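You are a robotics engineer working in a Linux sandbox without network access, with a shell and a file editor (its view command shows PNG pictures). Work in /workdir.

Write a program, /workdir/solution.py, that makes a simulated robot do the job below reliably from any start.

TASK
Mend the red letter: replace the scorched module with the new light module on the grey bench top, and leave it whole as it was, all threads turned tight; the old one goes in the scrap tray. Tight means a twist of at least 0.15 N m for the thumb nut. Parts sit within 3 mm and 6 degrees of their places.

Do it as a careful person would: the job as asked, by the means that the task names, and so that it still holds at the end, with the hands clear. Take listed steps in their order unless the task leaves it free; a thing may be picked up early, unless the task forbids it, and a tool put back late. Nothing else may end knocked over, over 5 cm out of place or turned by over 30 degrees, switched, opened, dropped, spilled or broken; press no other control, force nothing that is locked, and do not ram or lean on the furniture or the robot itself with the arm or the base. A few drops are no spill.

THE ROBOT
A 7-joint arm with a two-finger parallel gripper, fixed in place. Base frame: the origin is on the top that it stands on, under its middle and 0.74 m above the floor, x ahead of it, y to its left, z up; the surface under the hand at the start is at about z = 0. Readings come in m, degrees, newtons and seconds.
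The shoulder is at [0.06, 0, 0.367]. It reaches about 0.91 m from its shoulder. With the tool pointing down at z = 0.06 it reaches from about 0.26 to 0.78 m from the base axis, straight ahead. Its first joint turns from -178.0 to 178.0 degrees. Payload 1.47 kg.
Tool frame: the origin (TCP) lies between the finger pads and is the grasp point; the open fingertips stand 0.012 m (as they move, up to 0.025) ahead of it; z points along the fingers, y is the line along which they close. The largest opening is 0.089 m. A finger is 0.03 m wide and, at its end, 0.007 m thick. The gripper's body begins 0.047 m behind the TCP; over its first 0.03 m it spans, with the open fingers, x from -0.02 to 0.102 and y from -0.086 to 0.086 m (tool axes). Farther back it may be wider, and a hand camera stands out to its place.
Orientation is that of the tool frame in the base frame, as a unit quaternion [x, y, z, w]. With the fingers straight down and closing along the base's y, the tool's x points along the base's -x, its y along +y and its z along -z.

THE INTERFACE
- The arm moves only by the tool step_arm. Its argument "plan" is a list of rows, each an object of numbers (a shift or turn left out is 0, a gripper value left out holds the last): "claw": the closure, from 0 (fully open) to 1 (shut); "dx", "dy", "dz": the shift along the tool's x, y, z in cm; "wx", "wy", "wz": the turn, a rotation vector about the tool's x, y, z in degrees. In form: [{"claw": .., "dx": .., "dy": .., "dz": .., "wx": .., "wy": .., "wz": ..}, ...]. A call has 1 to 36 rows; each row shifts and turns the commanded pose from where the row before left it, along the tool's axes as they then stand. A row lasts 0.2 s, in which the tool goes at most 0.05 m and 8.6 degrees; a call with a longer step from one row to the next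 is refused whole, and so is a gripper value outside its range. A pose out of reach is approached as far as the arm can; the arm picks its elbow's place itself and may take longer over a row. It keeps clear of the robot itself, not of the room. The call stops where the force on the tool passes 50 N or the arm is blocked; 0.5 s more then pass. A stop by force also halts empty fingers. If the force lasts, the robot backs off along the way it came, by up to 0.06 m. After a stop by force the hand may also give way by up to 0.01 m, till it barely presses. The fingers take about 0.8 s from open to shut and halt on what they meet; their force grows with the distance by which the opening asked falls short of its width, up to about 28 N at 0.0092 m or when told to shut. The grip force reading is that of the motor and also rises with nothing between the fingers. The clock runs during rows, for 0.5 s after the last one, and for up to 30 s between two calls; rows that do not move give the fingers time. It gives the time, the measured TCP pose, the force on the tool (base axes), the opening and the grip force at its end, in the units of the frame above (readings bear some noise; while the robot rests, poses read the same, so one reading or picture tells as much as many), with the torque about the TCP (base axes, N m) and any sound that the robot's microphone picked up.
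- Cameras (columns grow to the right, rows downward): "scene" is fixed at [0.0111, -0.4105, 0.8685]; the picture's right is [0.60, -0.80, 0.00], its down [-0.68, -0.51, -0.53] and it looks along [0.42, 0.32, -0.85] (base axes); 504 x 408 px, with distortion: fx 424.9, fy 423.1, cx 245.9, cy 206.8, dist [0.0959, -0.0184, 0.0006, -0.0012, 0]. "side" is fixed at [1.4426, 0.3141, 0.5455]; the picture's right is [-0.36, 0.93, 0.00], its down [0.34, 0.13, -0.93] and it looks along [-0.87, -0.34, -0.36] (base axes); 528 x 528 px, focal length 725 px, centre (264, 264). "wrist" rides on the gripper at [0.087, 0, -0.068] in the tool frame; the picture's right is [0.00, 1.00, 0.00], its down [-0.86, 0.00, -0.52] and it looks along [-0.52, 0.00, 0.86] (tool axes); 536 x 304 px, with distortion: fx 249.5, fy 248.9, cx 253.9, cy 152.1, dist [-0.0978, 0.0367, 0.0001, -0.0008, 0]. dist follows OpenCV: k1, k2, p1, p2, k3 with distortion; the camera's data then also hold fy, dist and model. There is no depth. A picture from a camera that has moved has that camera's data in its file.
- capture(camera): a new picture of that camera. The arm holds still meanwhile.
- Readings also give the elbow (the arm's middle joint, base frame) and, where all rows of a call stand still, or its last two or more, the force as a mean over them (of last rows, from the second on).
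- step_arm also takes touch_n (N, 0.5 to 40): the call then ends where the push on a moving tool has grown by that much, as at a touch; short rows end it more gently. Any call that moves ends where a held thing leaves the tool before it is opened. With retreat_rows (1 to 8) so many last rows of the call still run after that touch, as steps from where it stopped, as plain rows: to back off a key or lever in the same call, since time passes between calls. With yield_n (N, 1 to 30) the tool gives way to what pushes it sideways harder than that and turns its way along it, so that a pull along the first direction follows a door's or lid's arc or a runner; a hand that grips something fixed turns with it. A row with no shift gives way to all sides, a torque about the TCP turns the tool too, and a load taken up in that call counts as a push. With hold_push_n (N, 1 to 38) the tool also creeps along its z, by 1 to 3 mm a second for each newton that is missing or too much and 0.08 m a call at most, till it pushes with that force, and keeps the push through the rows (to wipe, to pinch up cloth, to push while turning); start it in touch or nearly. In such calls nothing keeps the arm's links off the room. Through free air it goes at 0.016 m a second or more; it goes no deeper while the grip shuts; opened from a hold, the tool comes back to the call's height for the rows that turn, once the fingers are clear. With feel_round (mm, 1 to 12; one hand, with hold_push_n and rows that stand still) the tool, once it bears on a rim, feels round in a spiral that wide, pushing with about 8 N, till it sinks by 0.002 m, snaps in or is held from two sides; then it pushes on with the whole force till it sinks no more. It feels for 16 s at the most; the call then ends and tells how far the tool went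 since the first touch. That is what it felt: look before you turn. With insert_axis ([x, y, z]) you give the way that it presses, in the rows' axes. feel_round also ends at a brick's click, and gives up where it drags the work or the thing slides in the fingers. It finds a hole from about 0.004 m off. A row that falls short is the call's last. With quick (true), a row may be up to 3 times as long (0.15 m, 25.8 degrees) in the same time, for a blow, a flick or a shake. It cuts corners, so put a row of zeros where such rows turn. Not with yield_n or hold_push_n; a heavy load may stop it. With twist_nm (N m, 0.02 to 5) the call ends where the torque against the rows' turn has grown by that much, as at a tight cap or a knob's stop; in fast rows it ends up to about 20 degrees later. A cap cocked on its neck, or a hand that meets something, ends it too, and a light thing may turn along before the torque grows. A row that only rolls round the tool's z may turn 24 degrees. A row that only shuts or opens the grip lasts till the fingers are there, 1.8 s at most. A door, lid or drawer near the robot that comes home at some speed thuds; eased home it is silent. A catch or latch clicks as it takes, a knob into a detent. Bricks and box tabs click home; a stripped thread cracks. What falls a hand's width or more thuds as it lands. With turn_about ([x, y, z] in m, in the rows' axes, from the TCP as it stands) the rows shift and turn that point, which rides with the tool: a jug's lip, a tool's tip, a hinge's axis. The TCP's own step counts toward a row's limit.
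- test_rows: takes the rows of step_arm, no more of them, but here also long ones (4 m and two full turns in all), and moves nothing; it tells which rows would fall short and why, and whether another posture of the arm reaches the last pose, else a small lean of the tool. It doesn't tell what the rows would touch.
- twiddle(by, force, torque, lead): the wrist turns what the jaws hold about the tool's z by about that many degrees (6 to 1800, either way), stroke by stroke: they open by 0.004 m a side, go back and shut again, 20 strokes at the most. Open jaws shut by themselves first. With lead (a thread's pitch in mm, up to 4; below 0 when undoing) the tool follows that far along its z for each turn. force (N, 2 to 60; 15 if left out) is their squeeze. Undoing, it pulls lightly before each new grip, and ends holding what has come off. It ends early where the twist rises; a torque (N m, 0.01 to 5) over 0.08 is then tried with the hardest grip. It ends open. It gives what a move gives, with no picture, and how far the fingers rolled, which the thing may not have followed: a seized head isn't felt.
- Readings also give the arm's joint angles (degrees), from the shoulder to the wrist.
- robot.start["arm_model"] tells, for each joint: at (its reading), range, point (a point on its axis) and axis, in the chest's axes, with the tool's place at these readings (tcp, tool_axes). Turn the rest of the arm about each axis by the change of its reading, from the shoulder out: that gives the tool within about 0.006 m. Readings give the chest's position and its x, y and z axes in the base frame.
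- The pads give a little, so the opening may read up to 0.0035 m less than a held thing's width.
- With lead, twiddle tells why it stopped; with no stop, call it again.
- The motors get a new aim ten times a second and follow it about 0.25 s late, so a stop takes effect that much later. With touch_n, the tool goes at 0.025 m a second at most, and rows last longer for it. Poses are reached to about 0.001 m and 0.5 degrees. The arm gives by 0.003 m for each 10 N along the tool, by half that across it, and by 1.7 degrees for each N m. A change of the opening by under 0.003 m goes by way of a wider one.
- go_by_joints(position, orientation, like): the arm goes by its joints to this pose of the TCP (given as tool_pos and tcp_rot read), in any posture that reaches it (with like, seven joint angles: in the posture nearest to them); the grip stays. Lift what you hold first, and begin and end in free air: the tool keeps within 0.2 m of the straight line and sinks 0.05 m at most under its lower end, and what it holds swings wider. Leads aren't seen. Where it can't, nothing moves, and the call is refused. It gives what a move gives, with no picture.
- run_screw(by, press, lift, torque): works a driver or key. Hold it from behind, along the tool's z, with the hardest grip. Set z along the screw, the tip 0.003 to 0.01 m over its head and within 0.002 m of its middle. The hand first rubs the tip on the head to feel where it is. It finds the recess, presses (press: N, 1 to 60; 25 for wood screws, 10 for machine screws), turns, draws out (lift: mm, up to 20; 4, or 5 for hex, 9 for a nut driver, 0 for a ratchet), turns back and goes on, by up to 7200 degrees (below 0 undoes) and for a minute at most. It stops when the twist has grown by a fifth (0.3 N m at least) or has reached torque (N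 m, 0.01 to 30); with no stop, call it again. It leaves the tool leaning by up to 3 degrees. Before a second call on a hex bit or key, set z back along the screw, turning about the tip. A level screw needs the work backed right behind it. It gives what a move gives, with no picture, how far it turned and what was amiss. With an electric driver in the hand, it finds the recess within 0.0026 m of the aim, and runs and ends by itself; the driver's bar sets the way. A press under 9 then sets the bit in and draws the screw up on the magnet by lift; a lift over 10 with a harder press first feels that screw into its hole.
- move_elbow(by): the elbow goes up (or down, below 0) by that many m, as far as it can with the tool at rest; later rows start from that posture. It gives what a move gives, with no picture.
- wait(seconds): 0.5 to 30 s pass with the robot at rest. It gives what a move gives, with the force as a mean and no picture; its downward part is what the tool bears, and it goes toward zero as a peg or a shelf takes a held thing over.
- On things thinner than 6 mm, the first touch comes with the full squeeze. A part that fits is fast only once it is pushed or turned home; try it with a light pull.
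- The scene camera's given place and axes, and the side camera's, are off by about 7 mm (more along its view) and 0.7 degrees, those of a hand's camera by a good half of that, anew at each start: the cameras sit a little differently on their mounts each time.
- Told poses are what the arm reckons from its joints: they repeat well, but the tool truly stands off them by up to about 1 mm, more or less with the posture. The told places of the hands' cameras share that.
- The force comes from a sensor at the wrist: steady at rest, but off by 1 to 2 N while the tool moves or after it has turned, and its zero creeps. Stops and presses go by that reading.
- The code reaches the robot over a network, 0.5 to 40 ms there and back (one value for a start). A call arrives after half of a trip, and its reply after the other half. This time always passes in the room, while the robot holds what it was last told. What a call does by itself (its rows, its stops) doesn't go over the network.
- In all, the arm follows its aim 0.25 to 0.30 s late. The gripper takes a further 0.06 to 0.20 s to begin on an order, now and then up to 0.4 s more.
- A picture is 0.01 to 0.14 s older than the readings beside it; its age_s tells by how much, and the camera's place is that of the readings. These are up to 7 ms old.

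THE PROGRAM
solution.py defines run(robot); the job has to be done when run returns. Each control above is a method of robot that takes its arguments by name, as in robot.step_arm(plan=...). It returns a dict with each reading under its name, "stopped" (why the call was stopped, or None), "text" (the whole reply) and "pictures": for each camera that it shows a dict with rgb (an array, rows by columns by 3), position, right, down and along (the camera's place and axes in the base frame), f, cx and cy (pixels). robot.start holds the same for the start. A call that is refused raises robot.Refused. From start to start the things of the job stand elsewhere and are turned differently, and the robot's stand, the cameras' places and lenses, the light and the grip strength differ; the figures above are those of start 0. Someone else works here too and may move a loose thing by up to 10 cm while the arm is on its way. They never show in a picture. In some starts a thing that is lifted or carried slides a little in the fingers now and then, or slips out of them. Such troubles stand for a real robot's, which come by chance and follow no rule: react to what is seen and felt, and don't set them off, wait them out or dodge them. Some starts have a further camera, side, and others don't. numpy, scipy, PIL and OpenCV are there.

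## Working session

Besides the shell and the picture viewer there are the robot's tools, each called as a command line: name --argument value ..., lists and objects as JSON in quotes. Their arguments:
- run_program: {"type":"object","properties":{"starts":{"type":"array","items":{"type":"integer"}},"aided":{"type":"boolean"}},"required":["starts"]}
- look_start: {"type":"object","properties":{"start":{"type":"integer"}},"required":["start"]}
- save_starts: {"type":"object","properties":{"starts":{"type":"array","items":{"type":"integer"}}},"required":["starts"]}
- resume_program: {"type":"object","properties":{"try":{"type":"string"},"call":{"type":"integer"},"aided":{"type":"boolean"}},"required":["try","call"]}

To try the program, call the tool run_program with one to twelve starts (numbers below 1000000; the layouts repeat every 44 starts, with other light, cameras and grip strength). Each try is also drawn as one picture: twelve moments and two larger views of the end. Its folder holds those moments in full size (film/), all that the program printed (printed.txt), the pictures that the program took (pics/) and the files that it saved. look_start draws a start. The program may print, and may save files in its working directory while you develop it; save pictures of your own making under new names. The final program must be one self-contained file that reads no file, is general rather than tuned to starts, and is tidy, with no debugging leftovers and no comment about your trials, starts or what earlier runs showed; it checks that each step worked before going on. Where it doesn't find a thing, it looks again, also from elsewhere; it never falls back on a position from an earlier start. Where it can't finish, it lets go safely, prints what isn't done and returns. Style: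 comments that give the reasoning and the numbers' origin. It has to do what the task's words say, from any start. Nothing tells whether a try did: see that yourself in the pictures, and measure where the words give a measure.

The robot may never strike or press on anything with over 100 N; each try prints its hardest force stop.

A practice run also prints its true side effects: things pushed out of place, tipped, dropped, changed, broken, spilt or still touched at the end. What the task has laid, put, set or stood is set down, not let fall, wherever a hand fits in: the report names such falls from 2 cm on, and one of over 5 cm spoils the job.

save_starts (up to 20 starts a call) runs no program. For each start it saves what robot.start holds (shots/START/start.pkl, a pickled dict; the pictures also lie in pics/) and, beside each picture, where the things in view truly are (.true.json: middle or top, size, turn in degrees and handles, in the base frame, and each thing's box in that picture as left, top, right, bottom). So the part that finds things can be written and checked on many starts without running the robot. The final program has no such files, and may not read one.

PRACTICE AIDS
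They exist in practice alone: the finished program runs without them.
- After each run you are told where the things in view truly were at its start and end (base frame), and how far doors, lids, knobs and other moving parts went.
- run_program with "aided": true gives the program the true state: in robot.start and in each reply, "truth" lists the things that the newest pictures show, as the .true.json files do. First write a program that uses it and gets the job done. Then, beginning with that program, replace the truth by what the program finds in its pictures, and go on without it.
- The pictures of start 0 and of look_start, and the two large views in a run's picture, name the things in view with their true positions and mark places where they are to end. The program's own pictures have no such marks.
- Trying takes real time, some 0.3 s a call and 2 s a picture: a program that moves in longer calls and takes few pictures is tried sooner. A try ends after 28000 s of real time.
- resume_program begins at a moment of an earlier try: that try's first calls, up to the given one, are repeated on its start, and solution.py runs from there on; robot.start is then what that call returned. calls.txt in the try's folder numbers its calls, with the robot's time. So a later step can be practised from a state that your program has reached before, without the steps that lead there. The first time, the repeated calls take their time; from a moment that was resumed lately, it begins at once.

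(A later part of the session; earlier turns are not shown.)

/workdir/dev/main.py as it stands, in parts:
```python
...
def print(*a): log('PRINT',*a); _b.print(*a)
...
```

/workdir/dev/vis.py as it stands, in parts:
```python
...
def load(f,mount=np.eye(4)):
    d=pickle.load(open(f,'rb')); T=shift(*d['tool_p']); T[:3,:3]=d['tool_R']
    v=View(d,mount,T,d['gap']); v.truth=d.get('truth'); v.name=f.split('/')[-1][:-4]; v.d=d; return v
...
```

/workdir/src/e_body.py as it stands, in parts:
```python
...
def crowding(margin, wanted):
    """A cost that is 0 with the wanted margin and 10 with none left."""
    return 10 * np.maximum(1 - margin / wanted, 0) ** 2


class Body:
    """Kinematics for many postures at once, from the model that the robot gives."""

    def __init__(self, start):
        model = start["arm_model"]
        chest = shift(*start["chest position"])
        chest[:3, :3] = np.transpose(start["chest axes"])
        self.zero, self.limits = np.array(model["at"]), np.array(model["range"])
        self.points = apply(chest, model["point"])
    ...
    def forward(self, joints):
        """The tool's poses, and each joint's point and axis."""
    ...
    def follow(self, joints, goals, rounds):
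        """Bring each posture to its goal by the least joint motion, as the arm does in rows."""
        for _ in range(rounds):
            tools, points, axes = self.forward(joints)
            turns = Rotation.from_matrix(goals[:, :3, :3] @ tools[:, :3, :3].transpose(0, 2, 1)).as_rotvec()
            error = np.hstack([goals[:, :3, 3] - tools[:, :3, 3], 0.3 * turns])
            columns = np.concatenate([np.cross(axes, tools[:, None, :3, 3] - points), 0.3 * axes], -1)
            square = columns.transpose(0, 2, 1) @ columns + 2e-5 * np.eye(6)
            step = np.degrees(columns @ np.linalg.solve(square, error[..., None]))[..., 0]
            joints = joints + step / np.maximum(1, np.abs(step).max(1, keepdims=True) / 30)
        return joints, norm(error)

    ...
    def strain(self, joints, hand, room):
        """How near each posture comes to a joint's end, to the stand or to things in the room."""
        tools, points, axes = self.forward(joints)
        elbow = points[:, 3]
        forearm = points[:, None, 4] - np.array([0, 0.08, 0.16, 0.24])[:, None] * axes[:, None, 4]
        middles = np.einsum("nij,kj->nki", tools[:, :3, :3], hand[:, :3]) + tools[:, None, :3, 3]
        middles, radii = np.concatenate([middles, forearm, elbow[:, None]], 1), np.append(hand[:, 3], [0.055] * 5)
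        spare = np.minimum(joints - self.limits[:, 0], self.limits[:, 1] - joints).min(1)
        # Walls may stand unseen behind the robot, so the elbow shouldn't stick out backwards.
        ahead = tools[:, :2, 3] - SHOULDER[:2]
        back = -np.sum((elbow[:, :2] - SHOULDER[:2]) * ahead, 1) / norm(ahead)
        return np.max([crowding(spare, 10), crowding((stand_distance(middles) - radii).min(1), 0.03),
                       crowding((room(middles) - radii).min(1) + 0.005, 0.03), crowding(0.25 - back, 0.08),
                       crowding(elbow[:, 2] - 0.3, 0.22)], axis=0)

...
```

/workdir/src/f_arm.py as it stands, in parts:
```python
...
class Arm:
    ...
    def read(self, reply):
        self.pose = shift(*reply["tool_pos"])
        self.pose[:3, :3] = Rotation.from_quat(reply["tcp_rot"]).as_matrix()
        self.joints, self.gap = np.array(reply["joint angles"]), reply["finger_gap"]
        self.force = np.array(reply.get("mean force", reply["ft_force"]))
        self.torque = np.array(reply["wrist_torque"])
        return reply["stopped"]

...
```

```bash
                lambda points: np.minimum(self.room(points), points[..., 2] - SHELL_TOP - NUT_HEIGHT) - 0.02))
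        swing = np.abs(postures - risen).max(1)
        costs = worst + mean + np.array([cost for _, cost in options])[indices] + 1 + 0.003 * swing
        best = costs.argmin()
        return costs[best], worst[best], indices[best], height, postures[best]

    def go(self, options, limit=TOO_TIGHT):
        """Go to the first pose of the best option, in a posture fit for its further poses.

        An option is a list of poses and a cost for choosing it. Gives the index of the one chosen.
        """
        hand = np.vstack([hand_balls(self.gap), self.load])
        cost, worst, index, path = self.plan_rows(options, hand)
        if worst > EASY or cost > 2 * EASY:
            other = min((self.plan_joints(options, hand, height) for height in (0.17, 0.32)), key=lambda p: p[0])
            if other[0] < cost and other[1] < limit:
                _, _, index, height, posture = other
                self.move(at_least(self.pose, height))
                self.swing(at_least(options[index][0][0], height), posture)
                self.move(options[index][0][0])
                return index
        if worst > limit:
            raise OutOfReach("the arm has no room for the move")
        self.follow(path)
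        return index

    def swing(self, goal, posture):
        orientation = Rotation.from_matrix(goal[:3, :3]).as_quat()
        stopped = self.read(self.robot.go_by_joints(position=goal[:3, 3].tolist(), orientation=orientation.tolist(),
                                                    like=posture.tolist()))
        if stopped:
            raise Trouble(f"the arm was stopped ({stopped})")


E
cat > src/g_job.py <<'E'
# ---------------------------------------------------------------- grips

class Grip:
    """The tool's pose in a part's frame, the width held and the opening to come down with."""

    def __init__(self, pose, width, gap, cost=0.0):
        self.pose, self.width, self.gap, self.cost = pose, width, gap, cost


def upright_grips(x, y, tips, yaws, width, gap, cost=0.0):
    """Grips from above, with the fingertips that high over the part's underside."""
    return [Grip(down(x, y, tips + tip_reach(width), yaw), width, gap, cost) for yaw in yaws]


def ell_grips(tips, width):
    """Across the stem, beside the centre of mass; best with the camera over the foot, where it sees corners."""
    return [grip for yaw, cost in ((270, 0), (90, 3))
            for grip in upright_grips(-0.048, -0.023, tips, [yaw], width, width + 0.016, cost)]


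def leaning_grips():
    """For a module so near the stand that the hand can't get straight above it."""
    grips = []
    for yaw in range(0, 360, 15):
        askew = abs(wrap(2 * yaw)) / 2
        width = MODULE_WIDTH * np.cos(np.radians(askew)) + MODULE_LENGTH * np.sin(np.radians(askew))
        for lean in (-40, -28, -16, 16, 28):
            # The lower corner of the 0.03 wide fingers stays 2 mm over the bench.
            tips = down(0, 0, 0.002, yaw) @ turn(y=lean) @ shift(x=np.copysign(0.008, lean))
            pose = raised(tips, 0.007 * np.sin(np.radians(abs(lean)))) @ shift(z=-tip_reach(MODULE_WIDTH))
            grips.append(Grip(pose, width, width + 0.014, abs(lean) / 30 + (yaw % 90 > 0)))
    return grips


# The cradles' brackets stand 4 mm high under the fingertips. The plate is so thin that the tips
# go down to its underside.
GRIPS = {THUMB_NUT: upright_grips(0, 0, 0.003, range(0, 360, 30), NUT_WIDTH, 0.036),
         RED_SHELL: ell_grips(0.012, SHELL_WIDTH),
         REFLECTOR: ell_grips(-0.0003, PLATE_WIDTH),
         OLD_MODULE: upright_grips(0, 0, 0.0053, (0, 180), MODULE_WIDTH, 0.032),
         NEW_MODULE: upright_grips(0, 0, 0.0048, (0, 180), MODULE_WIDTH, 0.032)}
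# Between flat fingers a thing can slide along the tool's x and z, and turn about its y.
IN_FINGERS = (0.01, 0.0005, 0.005, 0.5, 10, 0.5)


class Thing:
    """A part with the pose in which it was last seen or left."""

    def __init__(self, part, pose):
        self.part, self.pose = part, pose


def apart(a, b):
    return norm(a[:2, 3] - b[:2, 3])


def levelled(pose):
    return flat(*pose[:3, 3], yaw_of(pose))


def spiral(spacing, count):
    """Points that cover a disc evenly from its middle outwards (the sunflower pattern)."""
    k = np.arange(count)
    return 0.6 * spacing * np.sqrt(k)[:, None] * np.column_stack([np.cos(2.4 * k), np.sin(2.4 * k)])


# ---------------------------------------------------------------- looking

SURVEY_HEIGHT = 0.34
# A true match has 0.8 or more of its edge points on edges, a chance one about 0.4.
AGREES = 0.6


class Eyes:
    """Knows where the letter is and finds the other things."""

    def __init__(self, arm):
        self.arm = arm
        self.fixed = [camera for camera in arm.robot.start["pictures"] if camera != "wrist"]
        self.letter = self.bench = None
        self.overview = []
        # What is on the plaque now, the topmost last: (part, height of its seat).
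        self.covers = [(REFLECTOR, PLATE_SEAT), (RED_SHELL, PLAQUE_TOP)]

    def look_down(self, point, z, roll=None, aside=0.0):
        """A wrist picture from over a point, or as near as the arm has room.

        The roll counts from the camera facing away from the arm's axis; without one, any will do.
        """
        radius, direction = bearing(point)
        yaws = yaw_of(self.arm.pose) + np.arange(0, 360, 45) if roll is None else [direction + roll]
        frame = flat(*SHOULDER[:2], z, direction)
        self.arm.go([([down(*apply(frame, (np.clip(radius, 0.24, 0.62) + out, aside, 0)), yaw)], 10 * abs(out))
                     for yaw in yaws for out in (0, 0.05, -0.07)])
        return self.arm.look()

    def letter_candidates(self):
        """Places that may be the letter: from the start's pictures, then from further round the robot."""
        views = [View(picture) for picture in self.arm.robot.start["pictures"].values()]
        for direction in (0, -50, 50, -90, 90, None):
            found = [hit for view in views for hit in RED_SHELL.search(view, (0.3, 0, PLAQUE_TOP), 0.75, 2)]
            yield from (pose for score, pose in sorted(found, key=lambda hit: -hit[0]) if score > 0.42)
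            if direction is not None:
                point = apply(flat(*SHOULDER[:2], 0, direction), (0.38, 0, 0))
                views = [self.look_down(point, SURVEY_HEIGHT), *map(self.arm.look, self.fixed)]

    def survey(self):
        """Find the letter, map the bench, and learn how the wrist camera sits."""
        self.arm.move(at_least(self.arm.pose, SURVEY_HEIGHT))
        for guess in self.letter_candidates():
            view = self.look_down(guess[:3, 3], SURVEY_HEIGHT)
            for _, pose in RED_SHELL.search(view, guess[:3, 3], 0.35, 1):
                pose, share = fit([view], SHELL, pose)
                if share > AGREES and self.calibrate_on(pose):
                    return
        raise Trouble("the red letter wasn't found")

    def look_all_round(self):
        self.overview = [self.look_down(self.letter[:3, 3], SURVEY_HEIGHT, roll) for roll in (-135, -45, 45, 135)]

    def map_bench(self):
        self.bench = Bench(self.overview, self.letter)
        self.arm.room = self.bench.distance

    def calibrate_on(self, shell):
        """Come closer by stages, so that each stage's guess is within a few pixels."""
        self.letter = at_height(shell, 0)
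        self.look_all_round()
        views, before = list(self.overview), self.arm.mount
        for z, stations in ((SURVEY_HEIGHT, ()), (0.19, ((120, 0.07), (40, -0.08), (-40, 0.08), (-120, -0.07))),
                            (0.12, ((-100, 0), (0, 0), (100, 0)))):
            views += [self.look_down(self.letter[:3, 3], z, *station) for station in stations]
            self.arm.mount, (shell, self.letter) = calibrate(views, [(SHELL, shell), (PLAQUE, self.letter)],
                                                             self.arm.mount)
            if min(fit([view], SHELL, shell, FIXED, 2)[1] for view in views) < 0.4:
                # The views don't agree: the letter has been moved meanwhile.
                self.arm.mount = before
                return False
            self.map_bench()
        return True

    def fit_letter(self, view, guess, others=()):
        others = [*others, *((part.shape, raised(guess, seat)) for part, seat in self.covers)]
        return fit([view], PLAQUE if self.covers else BOARD, guess, LEVEL, 6, others)

    def sight_letter(self):
        """Measure the plaque anew: it lies loose, and creeps by a few mm when it is worked on."""
        part, seat = self.covers[-1] if self.covers else (REFLECTOR, BOARD_TOP - PLATE_HEIGHT)
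        for z, roll in ((0.17, None), (SURVEY_HEIGHT, 45), (0.17, 0), (SURVEY_HEIGHT, -45), (0.17, -60)):
            view = self.look_down(self.letter[:3, 3], z, roll)
            guesses = [pose for _, pose in part.search(view, raised(self.letter, seat)[:3, 3], 0.3, 1)]
            guesses = [fit([view], part.shape, pose)[0] for pose in guesses]
            pose, share = max((self.fit_letter(view, at_height(guess, 0)) for guess in [self.letter, *guesses]),
                              key=lambda result: result[1])
            if share > AGREES:
                self.letter = pose
                if z < SURVEY_HEIGHT:
                    return view
        raise Trouble("the letter is no longer found")

    def spot(self, view, part, near, within):
        """The pose of a level part close to a place, or None."""
        hits = [pose for _, pose in part.search(view, near[:3, 3], within + 2 * part.radius) if apart(pose, near) < within]
        # Of the turns that look the same, keep the one nearest to the known one.
        hits = [pose @ turn(z=part.period * round(wrap(yaw_of(near) - yaw_of(pose)) / part.period)) for pose in hits]
        fits = [fit([view], part.shape, guess, LEVEL, 8) for guess in [near, *hits]]
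        pose, share = max(fits, key=lambda result: result[1])
        return pose if share > AGREES else None

    def bench_views(self):
        """Ever more pictures of the bench: those at hand, new ones, and then from other places."""
        yield self.overview
        self.look_all_round()
        self.map_bench()
        yield self.overview + [self.arm.look(camera) for camera in self.fixed]
        for point in lifted(circle(*self.letter[:2, 3], 0.25, 8), 0):
            if self.bench.at(self.bench.inside_tall, point) < 0:
                try:
                    yield [self.look_down(point, 0.25, roll) for roll in (-60, 60)]
                except OutOfReach:
                    continue

    def find_on_bench(self, part):
        for views in self.bench_views():
            hits = [hit for view in views for hit in part.search(view, self.letter[:3, 3], 0.55, 6)]
            tried = []
            for _, guess in sorted(hits, key=lambda hit: -hit[0]):
                # The leaflet shows the parts too, and the letter has modules of its own.
                place = guess[:3, 3]
                if (self.bench.at(self.bench.inside_tall, place) > 0.01 or PLAQUE.distance(self.letter, place) < 0.005
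                        or any(apart(guess, other) < 0.03 for other in tried) or len(tried) > 3):
                    continue
                tried.append(guess)
                try:
                    pose = self.spot(self.look_down(place, 0.15), part, guess, 0.04)
                except OutOfReach:
                    continue
                if pose is not None:
                    return pose
        raise Trouble(f"the {part.name} wasn't found")


# ---------------------------------------------------------------- picking and placing

# The look before a grip is taken from this far back, where the fingers don't hide the thing.
HOVER = 0.04


class Hand:
    """Picks things up and sets them down, and keeps track of how they lie in the fingers."""

    def __init__(self, arm, eyes):
        self.arm, self.eyes = arm, eyes
        self.thing = self.grip = self.held = None

    def approach(self, thing, grips, limit=TOO_TIGHT):
        """Go over the thing and look at it there, since it may have been moved. Gives the grip."""
        for _ in range(4):
            self.arm.open_to(grips[0].gap)
            ends = [thing.pose @ grip.pose for grip in grips]
            grip = grips[self.arm.go([([end @ shift(z=-HOVER), end], grip.cost) for end, grip in zip(ends, grips)], limit)]
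            pose = self.eyes.spot(self.arm.look(), thing.part, thing.pose, 0.015)
            if pose is not None:
                thing.pose = pose
                return grip
            self.find_again(thing)
        raise Trouble(f"the {thing.part.name} isn't where it was seen")

    def find_again(self, thing):
        for z, roll in ((0.2, 0), (0.3, 90), (0.3, -90)):
            pose = self.eyes.spot(self.eyes.look_down(thing.pose[:3, 3], z, roll), thing.part, thing.pose, 0.13)
            if pose is not None:
                thing.pose = pose
                return
        thing.pose = self.eyes.find_on_bench(thing.part)

    def close_on(self, thing, grip):
        """From over the thing, go down and shut the fingers; tells whether they hold it."""
        end = thing.pose @ grip.pose
        if abs(self.arm.gap - grip.gap) > 0.002:
            self.arm.open_to(grip.gap)
        self.arm.move_exactly(end @ shift(z=0.005 - HOVER))
        if not self.arm.feel(end, 4, 0.004) or norm(change(self.arm.pose, end)[0]) < 0.002:
            self.arm.open_to(0)
            # A module gripped askew turns between the fingers until it lies flat on them.
            if min(grip.width, MODULE_WIDTH if thing.part is NEW_MODULE else 1) - 0.004 < self.arm.gap < grip.width + 0.003:
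                return True
            self.arm.open_to(grip.gap)
        self.arm.move(end @ shift(z=-HOVER))
        return False

    def take_hold(self, thing, grip):
        """Note how the thing lies in the shut fingers, while it still rests at its known height."""
        self.thing, self.grip = thing, grip
        pose, share = fit([self.arm.look()], thing.part.shape, thing.pose)
        self.held = inv(self.arm.pose) @ (pose if share > AGREES else thing.pose)

    def pick(self, thing, grips=None, limit=TOO_TIGHT):
        for _ in range(4):
            grip = self.approach(thing, grips or GRIPS[thing.part], limit)
            if self.close_on(thing, grip):
                self.take_hold(thing, grip)
                # Slowly at first, since shell and plate ride up their studs.
                self.arm.move(self.arm.pose @ shift(z=-HOVER), step=0.005)
                return
        raise Trouble(f"the {thing.part.name} couldn't be gripped")

    def check_hold(self):
        """See that the thing is still held, and how it lies now. Gives the picture."""
        if self.arm.gap < 0.008:
            raise Lost(f"the {self.thing.part.name} slipped out of the fingers")
        view, tool = self.arm.look(), self.arm.pose
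        pose, share = fit([view], self.thing.part.shape, tool @ self.held, IN_FINGERS, 6, axes=tool[:3, :3])
        step, rotation = change(tool @ self.held, pose)
        # A small part's distance is measured no better than this, so less is no sign of sliding.
        if share > AGREES and (self.thing.part.radius > 0.1 or norm(step) > 0.0015 or norm(rotation) > 3):
            self.held = inv(tool) @ pose
        return view

    def carry(self, places, above):
        """Bring the held thing that far above the best of the (place, cost); gives that place."""
        ends = [(place @ inv(self.held), cost) for place, cost in places]
        return places[self.arm.go([([raised(end, above), end], cost) for end, cost in ends])][0]

    def height_over(self, place):
        """How high the gripped spot of the held thing still is over where it belongs."""
        return self.arm.pose[2, 3] - (place @ inv(self.held))[2, 3]

    def set_down(self, places):
        place = self.carry(places, 0.03)
        self.check_hold()
        end = place @ inv(self.held)
        self.arm.move(raised(end, 0.03))
        self.arm.feel(raised(end, 0.004), 3, 0.004) or self.arm.feel(raised(self.arm.pose, -0.01), 2, 0.001)
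        if self.height_over(place) > 0.004:
            raise Trouble(f"something lies where the {self.thing.part.name} was to go")
        self.release(place)

    def insert(self, place, mouth, home, spacing):
        """Lower the held thing into a place whose mouth is that high over it.

        The play is no wider than the arm's steps, so where the thing lands on the rim,
        it is lifted and tried a little to the side. Under the height home it is in.
        """
        for offset in spiral(spacing, 20):
            end = shift(*offset) @ place @ inv(self.held)
            self.arm.move_exactly(raised(end, mouth + 0.003))
            for force in (2, 3, 3, 3):
                before = self.height_over(place)
                self.arm.feel(raised(self.arm.pose, -before - 0.002), force, 0.001 if mouth < 0.01 else 0.002)
                if self.height_over(place) < home:
                    return
                if self.height_over(place) > min(before, mouth) - 0.001:
                    break
            self.arm.move(at_height(self.arm.pose, end[2, 3] + mouth + 0.003), step=0.005)
            self.check_hold()
        raise Trouble(f"the {self.thing.part.name} doesn't go into its place")

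    def release(self, place):
        self.thing.pose, self.thing = place, None
        self.arm.open_to(self.grip.gap)
        self.arm.move(self.arm.pose @ shift(z=-HOVER), step=0.015)


# ---------------------------------------------------------------- the job

# The nut is bored out over its first 3 mm; the rest of the stud's end is 6 turns of 1 mm pitch.
NUT_LEAD_IN, PITCH = 0.003, 0.001
THREAD = 360 * (STUD_TOP - SHELL_TOP - NUT_LEAD_IN) / PITCH
# Free places on the plaque, clear of the fingers that grip shell and plate.
NUT_RESTS = ((0.065, 0.085), (0.065, 0.025), (0.025, 0.060), (0.025, 0.100))


def roll_rows(angle, per_row=ROW_ROLL):
    count = int(np.ceil(abs(angle) / per_row))
    return [{"wz": angle / count} for _ in range(count)]


class Job:
    def __init__(self, robot):
        self.arm = Arm(robot)
        self.eyes = Eyes(self.arm)
        self.hand = Hand(self.arm, self.eyes)
        self.nuts = []

    def on_stud(self, stud, z, yaw=0):
        return self.eyes.letter @ flat(*stud, z, yaw)

    def go_for_strokes(self, end, way):
        """Go over the tool pose end, rolled for the longest stroke that way that has room; gives both."""
        strokes = [(roll, sweep) for roll in range(0, 360, 30) for sweep in (180, 120, 60)]
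        options = []
        for roll, sweep in strokes:
            turning = [end @ turn(z=roll + way * part * sweep) for part in (0, 0.5, 1)]
            options.append(([raised(turning[0], HOVER), *turning, raised(turning[-1], HOVER)], 180 / sweep - 1))
        return strokes[self.arm.go(options)]

    def take_off_nut(self, stud):
        self.eyes.sight_letter()
        grip = GRIPS[THUMB_NUT][0]
        self.arm.open_to(grip.gap)
        roll, sweep = self.go_for_strokes(self.on_stud(stud, SHELL_TOP) @ grip.pose, -1)
        pose = self.eyes.spot(self.arm.look(), THUMB_NUT, self.on_stud(stud, SHELL_TOP, -roll), 0.015)
        if pose is None:
            raise Trouble("no thumb nut is seen on the stud")
        nut = Thing(THUMB_NUT, pose)
        if not self.hand.close_on(nut, grip):
            raise Trouble("the thumb nut couldn't be gripped")
        # The hand rises after the nut, never before it, so that it presses the loose plaque down.
        stroke = roll_rows(-sweep) + [{"dz": -100 * PITCH * sweep / 360}]
        self.arm.run_rows(stroke)
        for turned in np.arange(2 * sweep, 1.6 * THREAD, sweep):
            self.arm.run_rows([opening(NUT_WIDTH + 0.008), *roll_rows(sweep), opening(0), *stroke])
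            if turned > THREAD + 120:
                low = self.arm.pose
                if not self.arm.feel(raised(low, 0.006), 3, 0.001):
                    break
                self.arm.move(low)
        else:
            raise Trouble("the thumb nut doesn't come off")
        self.hand.thing, self.hand.grip, self.hand.held = nut, grip, inv(grip.pose)
        rests = [self.eyes.letter @ flat(x, y, PLAQUE_TOP, yaw) for x, y in NUT_RESTS for yaw in range(0, 360, 45)]
        self.hand.set_down([(rest, 0) for rest in rests if all(apart(rest, other.pose) > 0.05 for other in self.nuts)])
        self.nuts.append(nut)

    def put_on_nut(self, nut, stud):
        self.eyes.sight_letter()
        self.hand.pick(nut)
        start = STUD_TOP - NUT_LEAD_IN
        roll, sweep = self.go_for_strokes(self.on_stud(stud, start) @ inv(self.hand.held), 1)
        self.hand.check_hold()
        self.hand.insert(self.on_stud(stud, start, -roll), NUT_LEAD_IN, NUT_LEAD_IN / 2, 0.001)
        stroke = [{"dz": 100 * PITCH * sweep / 360}] + roll_rows(sweep)
        first, turned = yaw_of(self.arm.pose), 0
        while turned < 1.4 * THREAD:
            stopped = self.arm.run_rows(stroke, twist_nm=0.1)
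            done = wrap(first - yaw_of(self.arm.pose) - 90) + 90
            turned += done
            self.arm.run_rows([opening(NUT_WIDTH + 0.008), *roll_rows(-done if stopped else -sweep), opening(0)])
            if stopped and turned > THREAD - 360:
                break
        for twist in (0.24, 0.22, 0.2, 0.18):
            stopped = self.arm.run_rows(roll_rows(min(sweep, 105), 3), twist_nm=twist)
            if stopped:
                break
            self.arm.run_rows([opening(NUT_WIDTH + 0.008), *roll_rows(-min(sweep, 105)), opening(0)])
        self.hand.release(self.on_stud(stud, SHELL_TOP))

    def free_places(self, pose, probes, margin):
        """Places on the bare bench for a thing now at pose, with all its probe points that far from others."""
        bench, places = self.eyes.bench, []
        steps = level_grid((0, 0), 0.5, 0.02, 0).reshape(-1, 3)
        steps = steps[bench.at(bench.elbow_room, steps[:, None] + apply(pose, lifted(probes, 0))).min(1) > margin]
        for step in sorted(steps, key=norm):
            place = at_height(shift(*step) @ pose, 0)
            if 0.3 < bearing(place[:3, 3])[0] < 0.62 and all(apart(place, other) > 0.06 for other, _ in places):
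                places.append((place, 3 * norm(step)))
        return places[:10]

    def take_off_shell(self):
        self.eyes.look_all_round()
        self.eyes.sight_letter()
        self.eyes.map_bench()
        self.shell = Thing(RED_SHELL, raised(self.eyes.letter, PLAQUE_TOP))
        probes = SHELL.points[::3, :2]
        places = self.free_places(self.shell.pose, probes, 0.04) or self.free_places(self.shell.pose, probes, 0.02)
        self.hand.pick(self.shell)
        self.eyes.covers.pop()
        self.hand.set_down(places)

    def take_off_plate(self):
        self.eyes.sight_letter()
        self.plate = Thing(REFLECTOR, raised(self.eyes.letter, PLATE_SEAT))
        self.hand.pick(self.plate)
        self.eyes.covers.pop()
        self.hand.set_down([(raised(self.shell.pose, SHELL_HEIGHT), 0)])

    def in_cradle(self, cradle):
        x, y, yaw = cradle
        return self.eyes.letter @ flat(x, y, BOARD_TOP, yaw)

    def scrap_old_module(self):
        tray = self.eyes.find_on_bench(SCRAP_TRAY)
        view = self.eyes.sight_letter()
        top = lifted(np.vstack([oblong(0.03, 0.014), oblong(0.012, 0.014)]), MODULE_HEIGHT)
        shades = [np.median(view.colours(view.project(apply(self.in_cradle(cradle), top)))) for cradle in CRADLES]
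        self.cradle = CRADLES[np.argmin(shades)]
        self.hand.pick(Thing(OLD_MODULE, self.in_cradle(self.cradle)))
        self.hand.set_down([(tray @ flat(0, 0, TRAY_FLOOR, yaw), 0) for yaw in range(0, 360, 30)])

    def fit_new_module(self):
        module = Thing(NEW_MODULE, self.eyes.find_on_bench(NEW_MODULE))
        try:
            self.hand.pick(module, limit=4)
        except OutOfReach:
            self.hand.pick(module, leaning_grips())
            self.hand.set_down(self.free_places(module.pose, np.zeros((1, 2)), 0.045))
            self.hand.pick(module)
        x, y, yaw = self.cradle
        place = self.hand.carry([(self.in_cradle((x, y, yaw + half)), 0) for half in (0, 180)], 0.025)
        seat = inv(self.eyes.letter) @ place
        view = self.hand.check_hold()
        self.eyes.letter, _ = self.eyes.fit_letter(view, self.eyes.letter, [(MODULE, self.arm.pose @ self.hand.held)])
        place = self.eyes.letter @ seat
        self.hand.insert(place, CRADLE_TOP - BOARD_TOP, 0.002, 0.001)
        self.hand.release(place)
        fit([self.arm.look()], MODULE, place, FREE)

    def put_on(self, thing, seat, mouth):
        self.eyes.sight_letter()
        self.hand.pick(thing)
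        place = self.hand.carry([(raised(self.eyes.letter, seat), 0)], STUD_TOP + 0.006 - seat)
        view = self.hand.check_hold()
        self.eyes.fit_letter(view, self.eyes.letter, [(thing.part.shape, self.arm.pose @ self.hand.held)])
        self.arm.move_exactly(raised(place @ inv(self.hand.held), STUD_TOP + 0.003 - seat))
        self.hand.insert(place, mouth, 0.002, 0.0015)
        self.hand.release(place)
        self.eyes.covers.append((thing.part, seat))
        fit([self.arm.look()], thing.part.shape, place, FREE)

    def mend(self):
        self.eyes.survey()
        for stud in STUDS:
            self.take_off_nut(stud)
        self.take_off_shell()
        self.take_off_plate()
        self.scrap_old_module()
        self.fit_new_module()
        self.put_on(self.plate, PLATE_SEAT, STUD_TOP - PLATE_SEAT)
        self.put_on(self.shell, PLAQUE_TOP, 0.02)
        for nut, stud in zip(self.nuts, STUDS):
            self.put_on_nut(nut, stud)
        self.eyes.sight_letter()


def run(robot):
    Job(robot).mend()
E
sed -i 's/^LEVEL = (0.02/FIXED = (1e-6, 1e-6, 1e-6, 1e-4, 1e-4, 1e-4)\nLEVEL = (0.02/' src/c_view.py
cat >> dev/wrap.py <<'E'
def _trace(cls,name,fmt=None):
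    f=getattr(cls,name)
    def g(self,*a,**k):
        if fmt is None: log('>>',name,*[x.part.name+ps(x.pose) if hasattr(x,'part') else x.name for x in a if hasattr(x,'part') or hasattr(x,'name')])
        t=_time.time(); r=f(self,*a,**k)
        if fmt is not None: log('  ',name,fmt(self,a,r),'%.1fs'%(_time.time()-t))
        return r
    setattr(cls,name,g)
_trace(Arm,'plan_rows',lambda s,a,r:'n%d cost %.2f worst %.2f opt %d'%(len(a[0]),*r[:3]))
_trace(Arm,'plan_joints',lambda s,a,r:'cost %.2f worst %.2f opt %d h %.2f %s'%(*r[:4],np.round(r[4])))
_trace(Part,'search',lambda s,a,r:s.name+' '+' '.join('%.2f%s'%(x,ps(p)) for x,p in r[:3]))
_cal=calibrate
def calibrate(*a):
    m,p=_cal(*a); log('   mount',m[:3,3]*1e3,change(np.eye(4),m)[1],*map(ps,p)); pickle.dump(m,open('mount.pkl','wb')); return m,p
E
cat > dev/main.py <<'E'
for _c in (Job,Hand,Eyes):
    for _n in [n for n,v in vars(_c).items() if callable(v) and not n.startswith('_') and n not in ('on_stud','in_cradle','height_over','look_down','fit_letter','spot')]: _trace(_c,_n)
_run=run
def print(*a): log('PRINT',*a); _b.print(*a)
def run(robot):
    try: _run(Spy(robot))
    except Exception: log(_tb.format_exc()); _b.print(_tb.format_exc()[-300:])
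    log('END')
E
cat > dev/build.sh <<'E'
#!/bin/bash
# build.sh [extra dev files]: dev build with logging;  build.sh final: tidy build
cd /workdir
if [ "$1" = final ]; then cat src/[a-z]_*.py > solution.py; else cat src/[a-z]_*.py "$@" dev/wrap.py dev/main.py > solution.py; fi
python -c "import ast;ast.parse(open('solution.py').read())" && wc -l solution.py
E
chmod +x dev/build.sh
cat > dev/q6.py <<'E'
# offline dry run of the planner over all layouts, with a kinematic fake robot
exec(open('/workdir/dev/vis.py').read())
sys.path.insert(0,'dev'); from rect import truth
class R: pass
def dry(i):
    r=R(); r.start=pickle.load(open(f'shots/{i}/start.pkl','rb')); T=truth(i)
    j=Job(r); a=j.arm; out=[]
    def follow(path):
        w,m,q=a.body.trace([a.joints],[path],hand_balls(a.gap),a.room); a.joints=q[0]; a.pose=path[-1]; a.w=max(a.w,w[0])
    def swing(goal,q): a.joints=q; a.pose=goal; a.sw+='J'
    a.follow=follow; a.swing=swing; a.look=lambda *x:None; a.w=0; a.sw=''
    def rep(n): out.append('%s %.0f%s'%(n,a.w,a.sw)); a.w=0; a.sw=''
    L=flat(*T['letter shell']['centre'][:2],0,T['letter shell']['yaw']); j.eyes.letter=L
    room0=a.room; a.room=lambda p:p[...,2]; a.move(at_least(a.pose,0.34)); a.room=room0; a.w=0
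    def step(n,f):
        try: x=f(); rep(n+(str(x) if x else ''))
        except OutOfReach: out.append(n+' FAIL'); return False
        return True
    step('ov',lambda:(j.eyes.look_down(L[:3,3],0.34),j.eyes.look_all_round()) and None)
    a.room=lambda p:np.maximum(p[...,2]*.47-(apply(inv(L),p)[...,1]-0.148)*.88,p[...,2]-.27)
    step('cal',lambda:[j.eyes.look_down(L[:3,3],z,*s) for z,ss in ((0.19, ((120, 0.07), (40, -0.08), (-40, 0.08), (-120, -0.07))),(0.12, ((-100, 0), (0, 0), (100, 0)))) for s in ss] and None)
    a.gap=0.036
    def nut(s):
        e=j.on_stud(s,SHELL_TOP)@GRIPS[THUMB_NUT][0].pose; roll,sw=j.go_for_strokes(e,-1); a.move(*[e@turn(z=roll-p*sw) for p in (0,.5,1)]); return '/%d'%sw
    def pick(P,grips,limit=9):
        a.gap=grips[0].gap; k=a.go([([P@g.pose@shift(z=-HOVER),P@g.pose],g.cost) for g in grips],limit); a.gap=grips[k].gap; a.move(P@grips[k].pose,a.pose); return '/%d'%k if len(grips)<20 else '/y%d,l%d'%(k//5*15,(-40,-28,-16,16,28)[k%5])
    for s in STUDS: step('nut',lambda:nut(s)); j.eyes.look_down(L[:3,3],0.17)
    step('shell',lambda:pick(raised(L,.01),GRIPS[RED_SHELL]))
    for c in CRADLES: step('c',lambda:pick(j.in_cradle(c),GRIPS[OLD_MODULE]))
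    M=flat(*T['light module']['centre'][:2],0,T['light module']['yaw'])
    if not step('mod',lambda:pick(M,GRIPS[NEW_MODULE],4)): step('lean',lambda:pick(M,leaning_grips()))
    return out
for i in map(int,sys.argv[1:]):
    t=time.time(); print(i,' | '.join(dry(i)),'%.0fs'%(time.time()-t),flush=True)
E
(python dev/q6.py $(seq 0 2 43) > /tmp/a.txt 2>&1 &  python dev/q6.py $(seq 1 2 43) > /tmp/b.txt 2>&1; wait); sort -n /tmp/a.txt /tmp/b.txt
```

```text
                                               ~~~~~~~~~~~~~~~~^^^^^^^^^^^^^^
                                               ~~~~~~~~~~~~~~~~^^^^^^^^^^^^^^
                                      ~~~^^^
                                      ~~~^^^
                 ^^^^^^^^^^^^^^^^^^^^^^^^^^^^^^^^^^^^^^^^^^^^^
                 ^^^^^^^^^^^^^^^^^^^^^^^^^^^^^^^^^^^^^^^^^^^^^
                 for yaw in yaws for out in (0, 0.05, -0.07)])
                 for yaw in yaws for out in (0, 0.05, -0.07)])
    for s in STUDS: step('nut',lambda:nut(s)); j.eyes.look_down(L[:3,3],0.17)
    for s in STUDS: step('nut',lambda:nut(s)); j.eyes.look_down(L[:3,3],0.17)
    raise OutOfReach("the arm has no room for the move")
    raise OutOfReach("the arm has no room for the move")
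    self.arm.go([([down(*apply(frame, (np.clip(radius, 0.24, 0.62) + out, aside, 0)), yaw)], 10 * abs(out))
    self.arm.go([([down(*apply(frame, (np.clip(radius, 0.24, 0.62) + out, aside, 0)), yaw)], 10 * abs(out))
    t=time.time(); print(i,' | '.join(dry(i)),'%.0fs'%(time.time()-t),flush=True)
    t=time.time(); print(i,' | '.join(dry(i)),'%.0fs'%(time.time()-t),flush=True)
    ~~~~~~~~~~~^^^^^^^^^^^^^^^^^^^^^^^^^^^^^^^^^^^^^^^^^^^^^^^^^^^^^^^^^^^^^^^^^^^^^^^^^^^^^^^^^^^^^^^^^^^^
    ~~~~~~~~~~~^^^^^^^^^^^^^^^^^^^^^^^^^^^^^^^^^^^^^^^^^^^^^^^^^^^^^^^^^^^^^^^^^^^^^^^^^^^^^^^^^^^^^^^^^^^^
  File "/workdir/dev/q6.py", line 27, in dry
  File "/workdir/dev/q6.py", line 27, in dry
  File "/workdir/dev/q6.py", line 34, in <module>
  File "/workdir/dev/q6.py", line 34, in <module>
  File "/workdir/src/f_arm.py", line 175, in go
  File "/workdir/src/f_arm.py", line 175, in go
  File "/workdir/src/g_job.py", line 93, in look_down
  File "/workdir/src/g_job.py", line 93, in look_down
0 ov 0 | cal 0 | nut/180 0 | nut/180 0J | shell/0 0J | c/1 0 | c/1 0 | c/1 0 | c/1 100 | mod FAIL | lean FAIL 9s
OutOfReach: the arm has no room for the move
OutOfReach: the arm has no room for the move
Traceback (most recent call last):
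Traceback (most recent call last):
2 ov 1 | cal 0 | nut/180 0 | nut/180 2J | shell/0 0J | c/1 0 | c/1 0 | c/1 0 | c FAIL | mod FAIL | lean FAIL 8s
4 ov 0 | cal 0 | nut/180 0 | nut/60 0J | shell/0 0 | c/1 0 | c/1 0 | c/0 0 | c/1 0 | mod/0 0 6s
6 ov 0 | cal 0 | nut/180 0 | nut/60 0J | shell/0 0 | c/1 0 | c/1 0 | c/0 0 | c/1 0 | mod/1 0 5s
8 ov 0 | cal 0 | nut/180 0 | nut/180 0 | shell/0 0 | c/1 0 | c/1 0 | c/0 0 | c/1 0 | mod/1 1 5s
```

```bash
cd /workdir && sed -i 's/crowding((stand_distance(middles) - radii).min(1), 0.03)/crowding((stand_distance(middles) - radii).min(1), 0.02)/' src/e_body.py && sed -i 's|180 / sweep - 1))|360 / sweep - 2))|' src/g_job.py && sed -i "s/a.w=max(a.w,w\[0\])/a.w=max(a.w,w[0]); V and print('   ',ps(a.pose),np.round(a.joints),w)/; s/^class R: pass/class R: pass\nV=len(sys.argv)==2/; s/def rep(n): out/def rep(n): V and print(n); out/" dev/q6.py && python dev/q6.py 0 2>&1 | tail -32; python dev/q6.py 1 2>&1 | grep -v "^    [a-z~ ]" | tail -16
```

```text
    (350.6 -98.6 190.0 yaw -73.85 tilt 180.00) [-60. -23.  44. 159.  25.  41.  37.] [0.]
    (267.0 -223.1 190.0 yaw -153.85 tilt 180.00) [-88. -24.  45. 160.  26.  41.  87.] [0.]
    (306.0 -165.0 120.0 yaw -133.85 tilt 180.00) [-89.  -7.  59. 164.  17.  21.  88.] [0.]
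    (306.0 -165.0 120.0 yaw -33.85 tilt 180.00) [-76.  -5.  45. 164.  11.  20.  -8.] [0.]
    (306.0 -165.0 120.0 yaw 66.15 tilt 180.00) [ -66.   -5.   34.  164.    8.   20. -105.] [0.]
cal
    (354.0 -247.4 117.9 yaw -30.00 tilt 180.00) [-65.  11.  24. 147. -10.  24.  -2.] [0.]
    (354.0 -247.4 77.9 yaw 150.00 tilt 180.00) [ -98.   30.   51.  142.  -54.   29. -151.] [0.]
nut/180
    (306.0 -165.0 170.0 yaw 150.00 tilt 180.00) [-162.   27.  122.  161.  -37.   40. -157.] [0.]
    (306.0 -165.0 320.0 yaw 150.00 tilt 180.00) [-166.   46.  141.  148.  -29.   73. -157.] [0.22]
    (252.0 -91.0 117.9 yaw -150.00 tilt 180.00) [  97.  -13. -113.  153.  150.  -25.  -18.] [0.]
    (252.0 -91.0 77.9 yaw 30.00 tilt 180.00) [  93.  -40. -103.  163.   98.  -39. -144.] [0.]
nut/180
    (306.0 -165.0 170.0 yaw -15.00 tilt 180.00) [  79.  -40.  -94.  139.  126.  -52. -141.] [0.]
    (306.0 -165.0 170.0 yaw -15.00 tilt 180.00) [  79.  -40.  -94.  139.  126.  -52. -141.] [0.]
    (354.0 -142.0 83.6 yaw 90.00 tilt 180.00) [ -38.   10.   10.  158.   -8.   13. -110.] [0.]
    (354.0 -142.0 83.6 yaw 90.00 tilt 180.00) [ -42.   10.   14.  158.  -10.   13. -108.] [0.]
shell/0
    (354.0 -203.0 83.3 yaw 90.00 tilt 180.00) [ -48.   13.   12.  152.  -10.   15. -117.] [0.]
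    (354.0 -203.0 83.3 yaw 90.00 tilt 180.00) [ -51.   14.   14.  152.  -12.   15. -116.] [0.]
c/1
    (354.0 -147.0 83.3 yaw 90.00 tilt 180.00) [ -47.   10.   18.  157.  -14.   13. -107.] [0.]
    (354.0 -147.0 83.3 yaw 90.00 tilt 180.00) [ -52.   11.   22.  157.  -17.   14. -104.] [0.]
c/1
    (350.0 -91.0 83.3 yaw -0.00 tilt 180.00) [-45.   8.  23. 162. -16.  11.  -6.] [0.]
    (350.0 -91.0 83.3 yaw -0.00 tilt 180.00) [-53.   9.  31. 162. -21.  12.  -2.] [0.]
c/1
    (295.0 -91.0 83.3 yaw -0.00 tilt 180.00) [-66.   1.  44. 172.  -4.   7. -19.] [0.11]
    (295.0 -91.0 83.3 yaw -0.00 tilt 180.00) [-36.  17.  -1. 163. -66.  -0.  29.] [100.]
c/1
0 ov 0 | cal 0 | nut/180 0 | nut/180 0J | shell/0 0J | c/1 0 | c/1 0 | c/1 0 | c/1 100 | mod FAIL | lean FAIL 11s
    (356.0 -115.0 120.0 yaw -21.23 tilt 180.00) [ 16.  -1. -38. 160.  -1.  21.   1.] [0.]
    (356.0 -115.0 120.0 yaw 78.77 tilt 180.00) [ 18.  -1. -40. 160.  -2.  21. -99.] [0.]
cal
    (404.0 -197.4 117.9 yaw -60.00 tilt 180.00) [ 23.  18. -49. 143.  30.  28.   8.] [0.]
    (404.0 -197.4 77.9 yaw 120.00 tilt 180.00) [ -23.   19.   -5.  144.    6.   18. -154.] [0.]
nut/180
    (356.0 -115.0 170.0 yaw 120.00 tilt 180.00) [ -16.  -12.   -5.  159.   -2.   32. -140.] [0.]
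    (302.0 -41.0 117.9 yaw -150.00 tilt 180.00) [-46. -16.  47. 173.  33.  22. 119.] [0.27]
    (302.0 -41.0 77.9 yaw 30.00 tilt 180.00) [-56.   2.  42. 173. -15.   6. 151.] [100.32]
nut/180
Traceback (most recent call last):
  File "/workdir/dev/q6.py", line 35, in <module>
  File "/workdir/dev/q6.py", line 28, in dry
  File "/workdir/src/g_job.py", line 93, in look_down
  File "/workdir/src/f_arm.py", line 175, in go
OutOfReach: the arm has no room for the move
```

```bash
cd /workdir && python - <<'E'
s=open('src/e_body.py').read()
s=s.replace('''            columns = np.concatenate([np.cross(axes, tools[:, None, :3, 3] - points), 0.3 * axes], -1)
''','''            columns = joint_effects(tools, points, axes)
''').replace('''class Body:''','''def joint_effects(tools, points, axes):
    """How each joint moves the tool; a turn counts as a shift on a lever of 0.3 m."""
    return np.concatenate([np.cross(axes, tools[:, None, :3, 3] - points), 0.3 * axes], -1)


class Body:''').replace('''        return np.max([crowding(spare, 10),''','''        # With upper arm and forearm both upright, the tool can't be leant sideways: a singular posture.
        effects = joint_effects(tools, points, axes)
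        weakest = np.sqrt(np.abs(np.linalg.eigvalsh(effects.transpose(0, 2, 1) @ effects)[:, 0]))
        return np.max([crowding(spare, 10), crowding(weakest, 0.04),''')
open('src/e_body.py','w').write(s)
exec(open('dev/vis.py').read())
b=Body(pickle.load(open('shots/0/start.pkl','rb')))
Q=np.array([[-42,10,14,158,-10,13,-108],[-66,1,44,172,-4,7,-19],[-46,42,9,104,-12,34,-120],[-46,-16,47,173,33,22,119],[93,-40,-103,163,98,-39,-144],[-53,9,31,162,-21,12,-2],[0,20,0,145,0,15,0],[0,60,0,60,0,60,0]],float)
e=joint_effects(*b.forward(Q)); print(np.linalg.svd(e)[1][:,-1]*1000)
E
(python dev/q6.py $(seq 0 2 43) > /tmp/a.txt 2>&1 &  python dev/q6.py $(seq 1 2 43) > /tmp/b.txt 2>&1; wait); sort -n /tmp/a.txt /tmp/b.txt | grep -v "^ "
```

```text
[ 53.23  13.04 113.98  63.25  55.68  36.68  78.86  60.75]
0 ov 0 | cal 0 | nut/180 0 | nut/180 5J | shell/0 1J | c/1 0 | c/1 0 | c/0 0 | c/0 0 | mod FAIL | lean/y45,l28 1 11s
OutOfReach: the arm has no room for the move
Traceback (most recent call last):
1 ov 0 | cal 0 | nut/180 0 | nut/180 2J | shell/0 1 | c/1 0 | c/1 0 | c/1 0 | c/1 0 | mod FAIL | lean/y255,l-16 2 10s
2 ov 0 | cal 0 | nut/180 0 | nut/180 4J | shell/0 0J | c/1 0 | c/1 0 | c/0 0 | c/1 0 | mod/0 0 6s
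3 ov 0 | cal 0 | nut/180 0 | nut/180 3J | shell/0 2 | c/1 0 | c/1 0 | c/1 0 | c/1 0J | mod/1 0 6s
4 ov 0 | cal 0 | nut/180 0J | nut/180 3J | shell/0 0 | c/1 0 | c/1 0 | c/0 0 | c/1 0 | mod/0 0 8s
5 ov 0 | cal 0 | nut/180 0 | nut/180 2J | shell/0 0 | c/1 0 | c/1 0 | c/0 0 | c/1 0 | mod/0 0 10s
6 ov 0 | cal 0 | nut/180 0 | nut/180 0J | shell/0 0 | c/1 0 | c/1 0 | c/0 0 | c/1 0 | mod/1 0 7s
7 ov 0 | cal 0 | nut/180 0 | nut/180 0 | shell/0 0 | c/1 0 | c/1 0 | c/0 0 | c/1 0 | mod FAIL | lean/y90,l-28 0 5s
8 ov 0 | cal 0 | nut/180 0 | nut/180 0 | shell/0 0 | c/1 0 | c/1 0 | c/0 0 | c/1 0 | mod/0 3 5s
9 ov 0 | cal 0 | nut/180 0 | nut/180 0 | shell/0 0 | c/1 0 | c/1 0 | c/1 0 | c/1 0 | mod/1 1 4s
10 ov 2 | cal 2 | nut/180 0 | nut/180 1 | shell/0 0 | c/1 0 | c/1 0 | c/1 0 | c/1 0J | mod/0 0 7s
11 ov 0 | cal 0 | nut/180 0 | nut/180 1 | shell/0 0 | c/0 0 | c/0 0 | c/0 0 | c/0 0 | mod FAIL | lean/y270,l-28 0 6s
12 ov 0 | cal 0 | nut/180 0 | nut/180 3J | shell/0 2 | c/1 0 | c/1 0 | c/1 0 | c/1 0J | mod FAIL | lean/y180,l-16 0 9s
13 ov 0 | cal 0 | nut/180 0 | nut/180 3J | shell/0 2 | c/1 0 | c/1 0 | c/1 0 | c/1 0J | mod/1 0 6s
14 ov 0 | cal 0 | nut/180 0 | nut/180 0 | shell/0 0 | c/1 0 | c/1 0 | c/1 0 | c/1 0 | mod/1 0 4s
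15 ov 0 | cal 0 | nut/180 0 | nut/180 0 | shell/0 0 | c/1 0 | c/1 0 | c/1 0 | c/1 0 | mod/0 0 5s
16 ov 0 | cal 0 | nut/180 0 | nut/120 0 | shell/0 0 | c/1 0 | c/1 0 | c/1 0 | c/1 0J | mod/1 1 5s
17 ov 0 | cal 0 | nut/180 0J | nut/180 2 | shell/0 1J | c/1 0 | c/1 1 | c/1 0J | c/0 100 | mod FAIL | lean/y90,l-16 4 14s
18 ov 0 | cal 0 | nut/180 0 | nut/180 0 | shell/0 1 | c/1 0 | c/1 0 | c/1 0 | c/1 0 | mod/0 0 4s
19 ov 0 | cal 0 | nut/180 0 | nut/180 2J | shell/0 0 | c/1 0 | c/1 0 | c/1 0 | c/1 0J | mod FAIL | lean/y90,l-40 0 7s
20 ov 0 | cal 0J | nut/180 0 | nut/180 0 | shell/0 0 | c/1 0 | c/1 0 | c/0 0 | c/0 0 | mod/0 1 5s
21 ov 0 | cal 0 | nut/180 0 | nut/180 3 | shell/0 2 | c/1 0 | c/1 0 | c/1 0 | c/1 1J | mod/1 0 6s
22 ov 0 | cal 0 | nut/180 0 | nut/180 6J | shell/0 0J | c/1 0 | c/1 0 | c/0 0 | c/1 0 | mod/0 0 5s
23 ov 0 | cal 0 | nut/180 0 | nut/180 3J | shell/0 1 | c/1 0 | c/0 0 | c/1 0 | c FAIL | mod/1 1 5s
24 ov 0 | cal 0 | nut/180 0J | nut/180 3J | shell/0 0 | c/1 0 | c/1 0 | c/0 0 | c/1 0 | mod/0 0 6s
25 ov 0 | cal 0 | nut/180 0 | nut/180 2J | shell/0 0 | c/1 0 | c/1 0 | c/0 0 | c/1 0 | mod/0 1 5s
26 ov 0 | cal 0 | nut/180 0 | nut/120 0 | shell/0 0J | c/0 0 | c/0 0 | c/0 0 | c/0 0 | mod/0 1 4s
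27 ov 0 | cal 0 | nut/180 0 | nut/180 0 | shell/0 0J | c/1 0 | c/1 0 | c/1 0 | c/1 0 | mod/0 0 4s
29 ov 0 | cal 0 | nut/180 0 | nut/180 0 | shell/0 0J | c/1 0 | c/1 0 | c/1 0 | c/1 0J | mod/1 1 4s
31 ov 0 | cal 0 | nut/180 0 | nut/180 4J | shell/0 0J | c/1 0 | c/1 0 | c/0 0 | c/1 0 | mod FAIL | lean/y270,l-16 1 6s
33 ov 4JJ | cal 0JJ | nut/180 0 | nut/180 0 | shell/0 0J | c/1 0 | c/1 0 | c/1 0 | c/1 0J | mod FAIL | lean/y90,l-16 0 5s
35 ov 0 | cal 0 | nut/180 0 | nut/180 2J | shell/0 0 | c/1 0 | c/1 0 | c/0 0 | c/1 0 | mod/1 0 5s
37 ov 0 | cal 0J | nut/180 0 | nut/180 0 | shell/0 0 | c/1 0 | c/1 0 | c/0 0 | c/0 0 | mod/0 0 4s
39 ov 0 | cal 0 | nut/180 0 | nut/180 5J | shell/0 1J | c/1 0 | c/1 0 | c/0 0 | c/0 0 | mod/0 1 6s
41 ov 0 | cal 0 | nut/180 0 | nut/180 1J | shell/0 0 | c/1 0 | c/1 0 | c/1 0 | c/1 0 | mod/1 1 5s
43 ov 0 | cal 0 | nut/180 0 | nut/180 2 | shell/0 1 | c/0 0 | c/0 0 | c/1 0 | c/0 0 | mod FAIL | lean/y90,l-40 0J 8s
```

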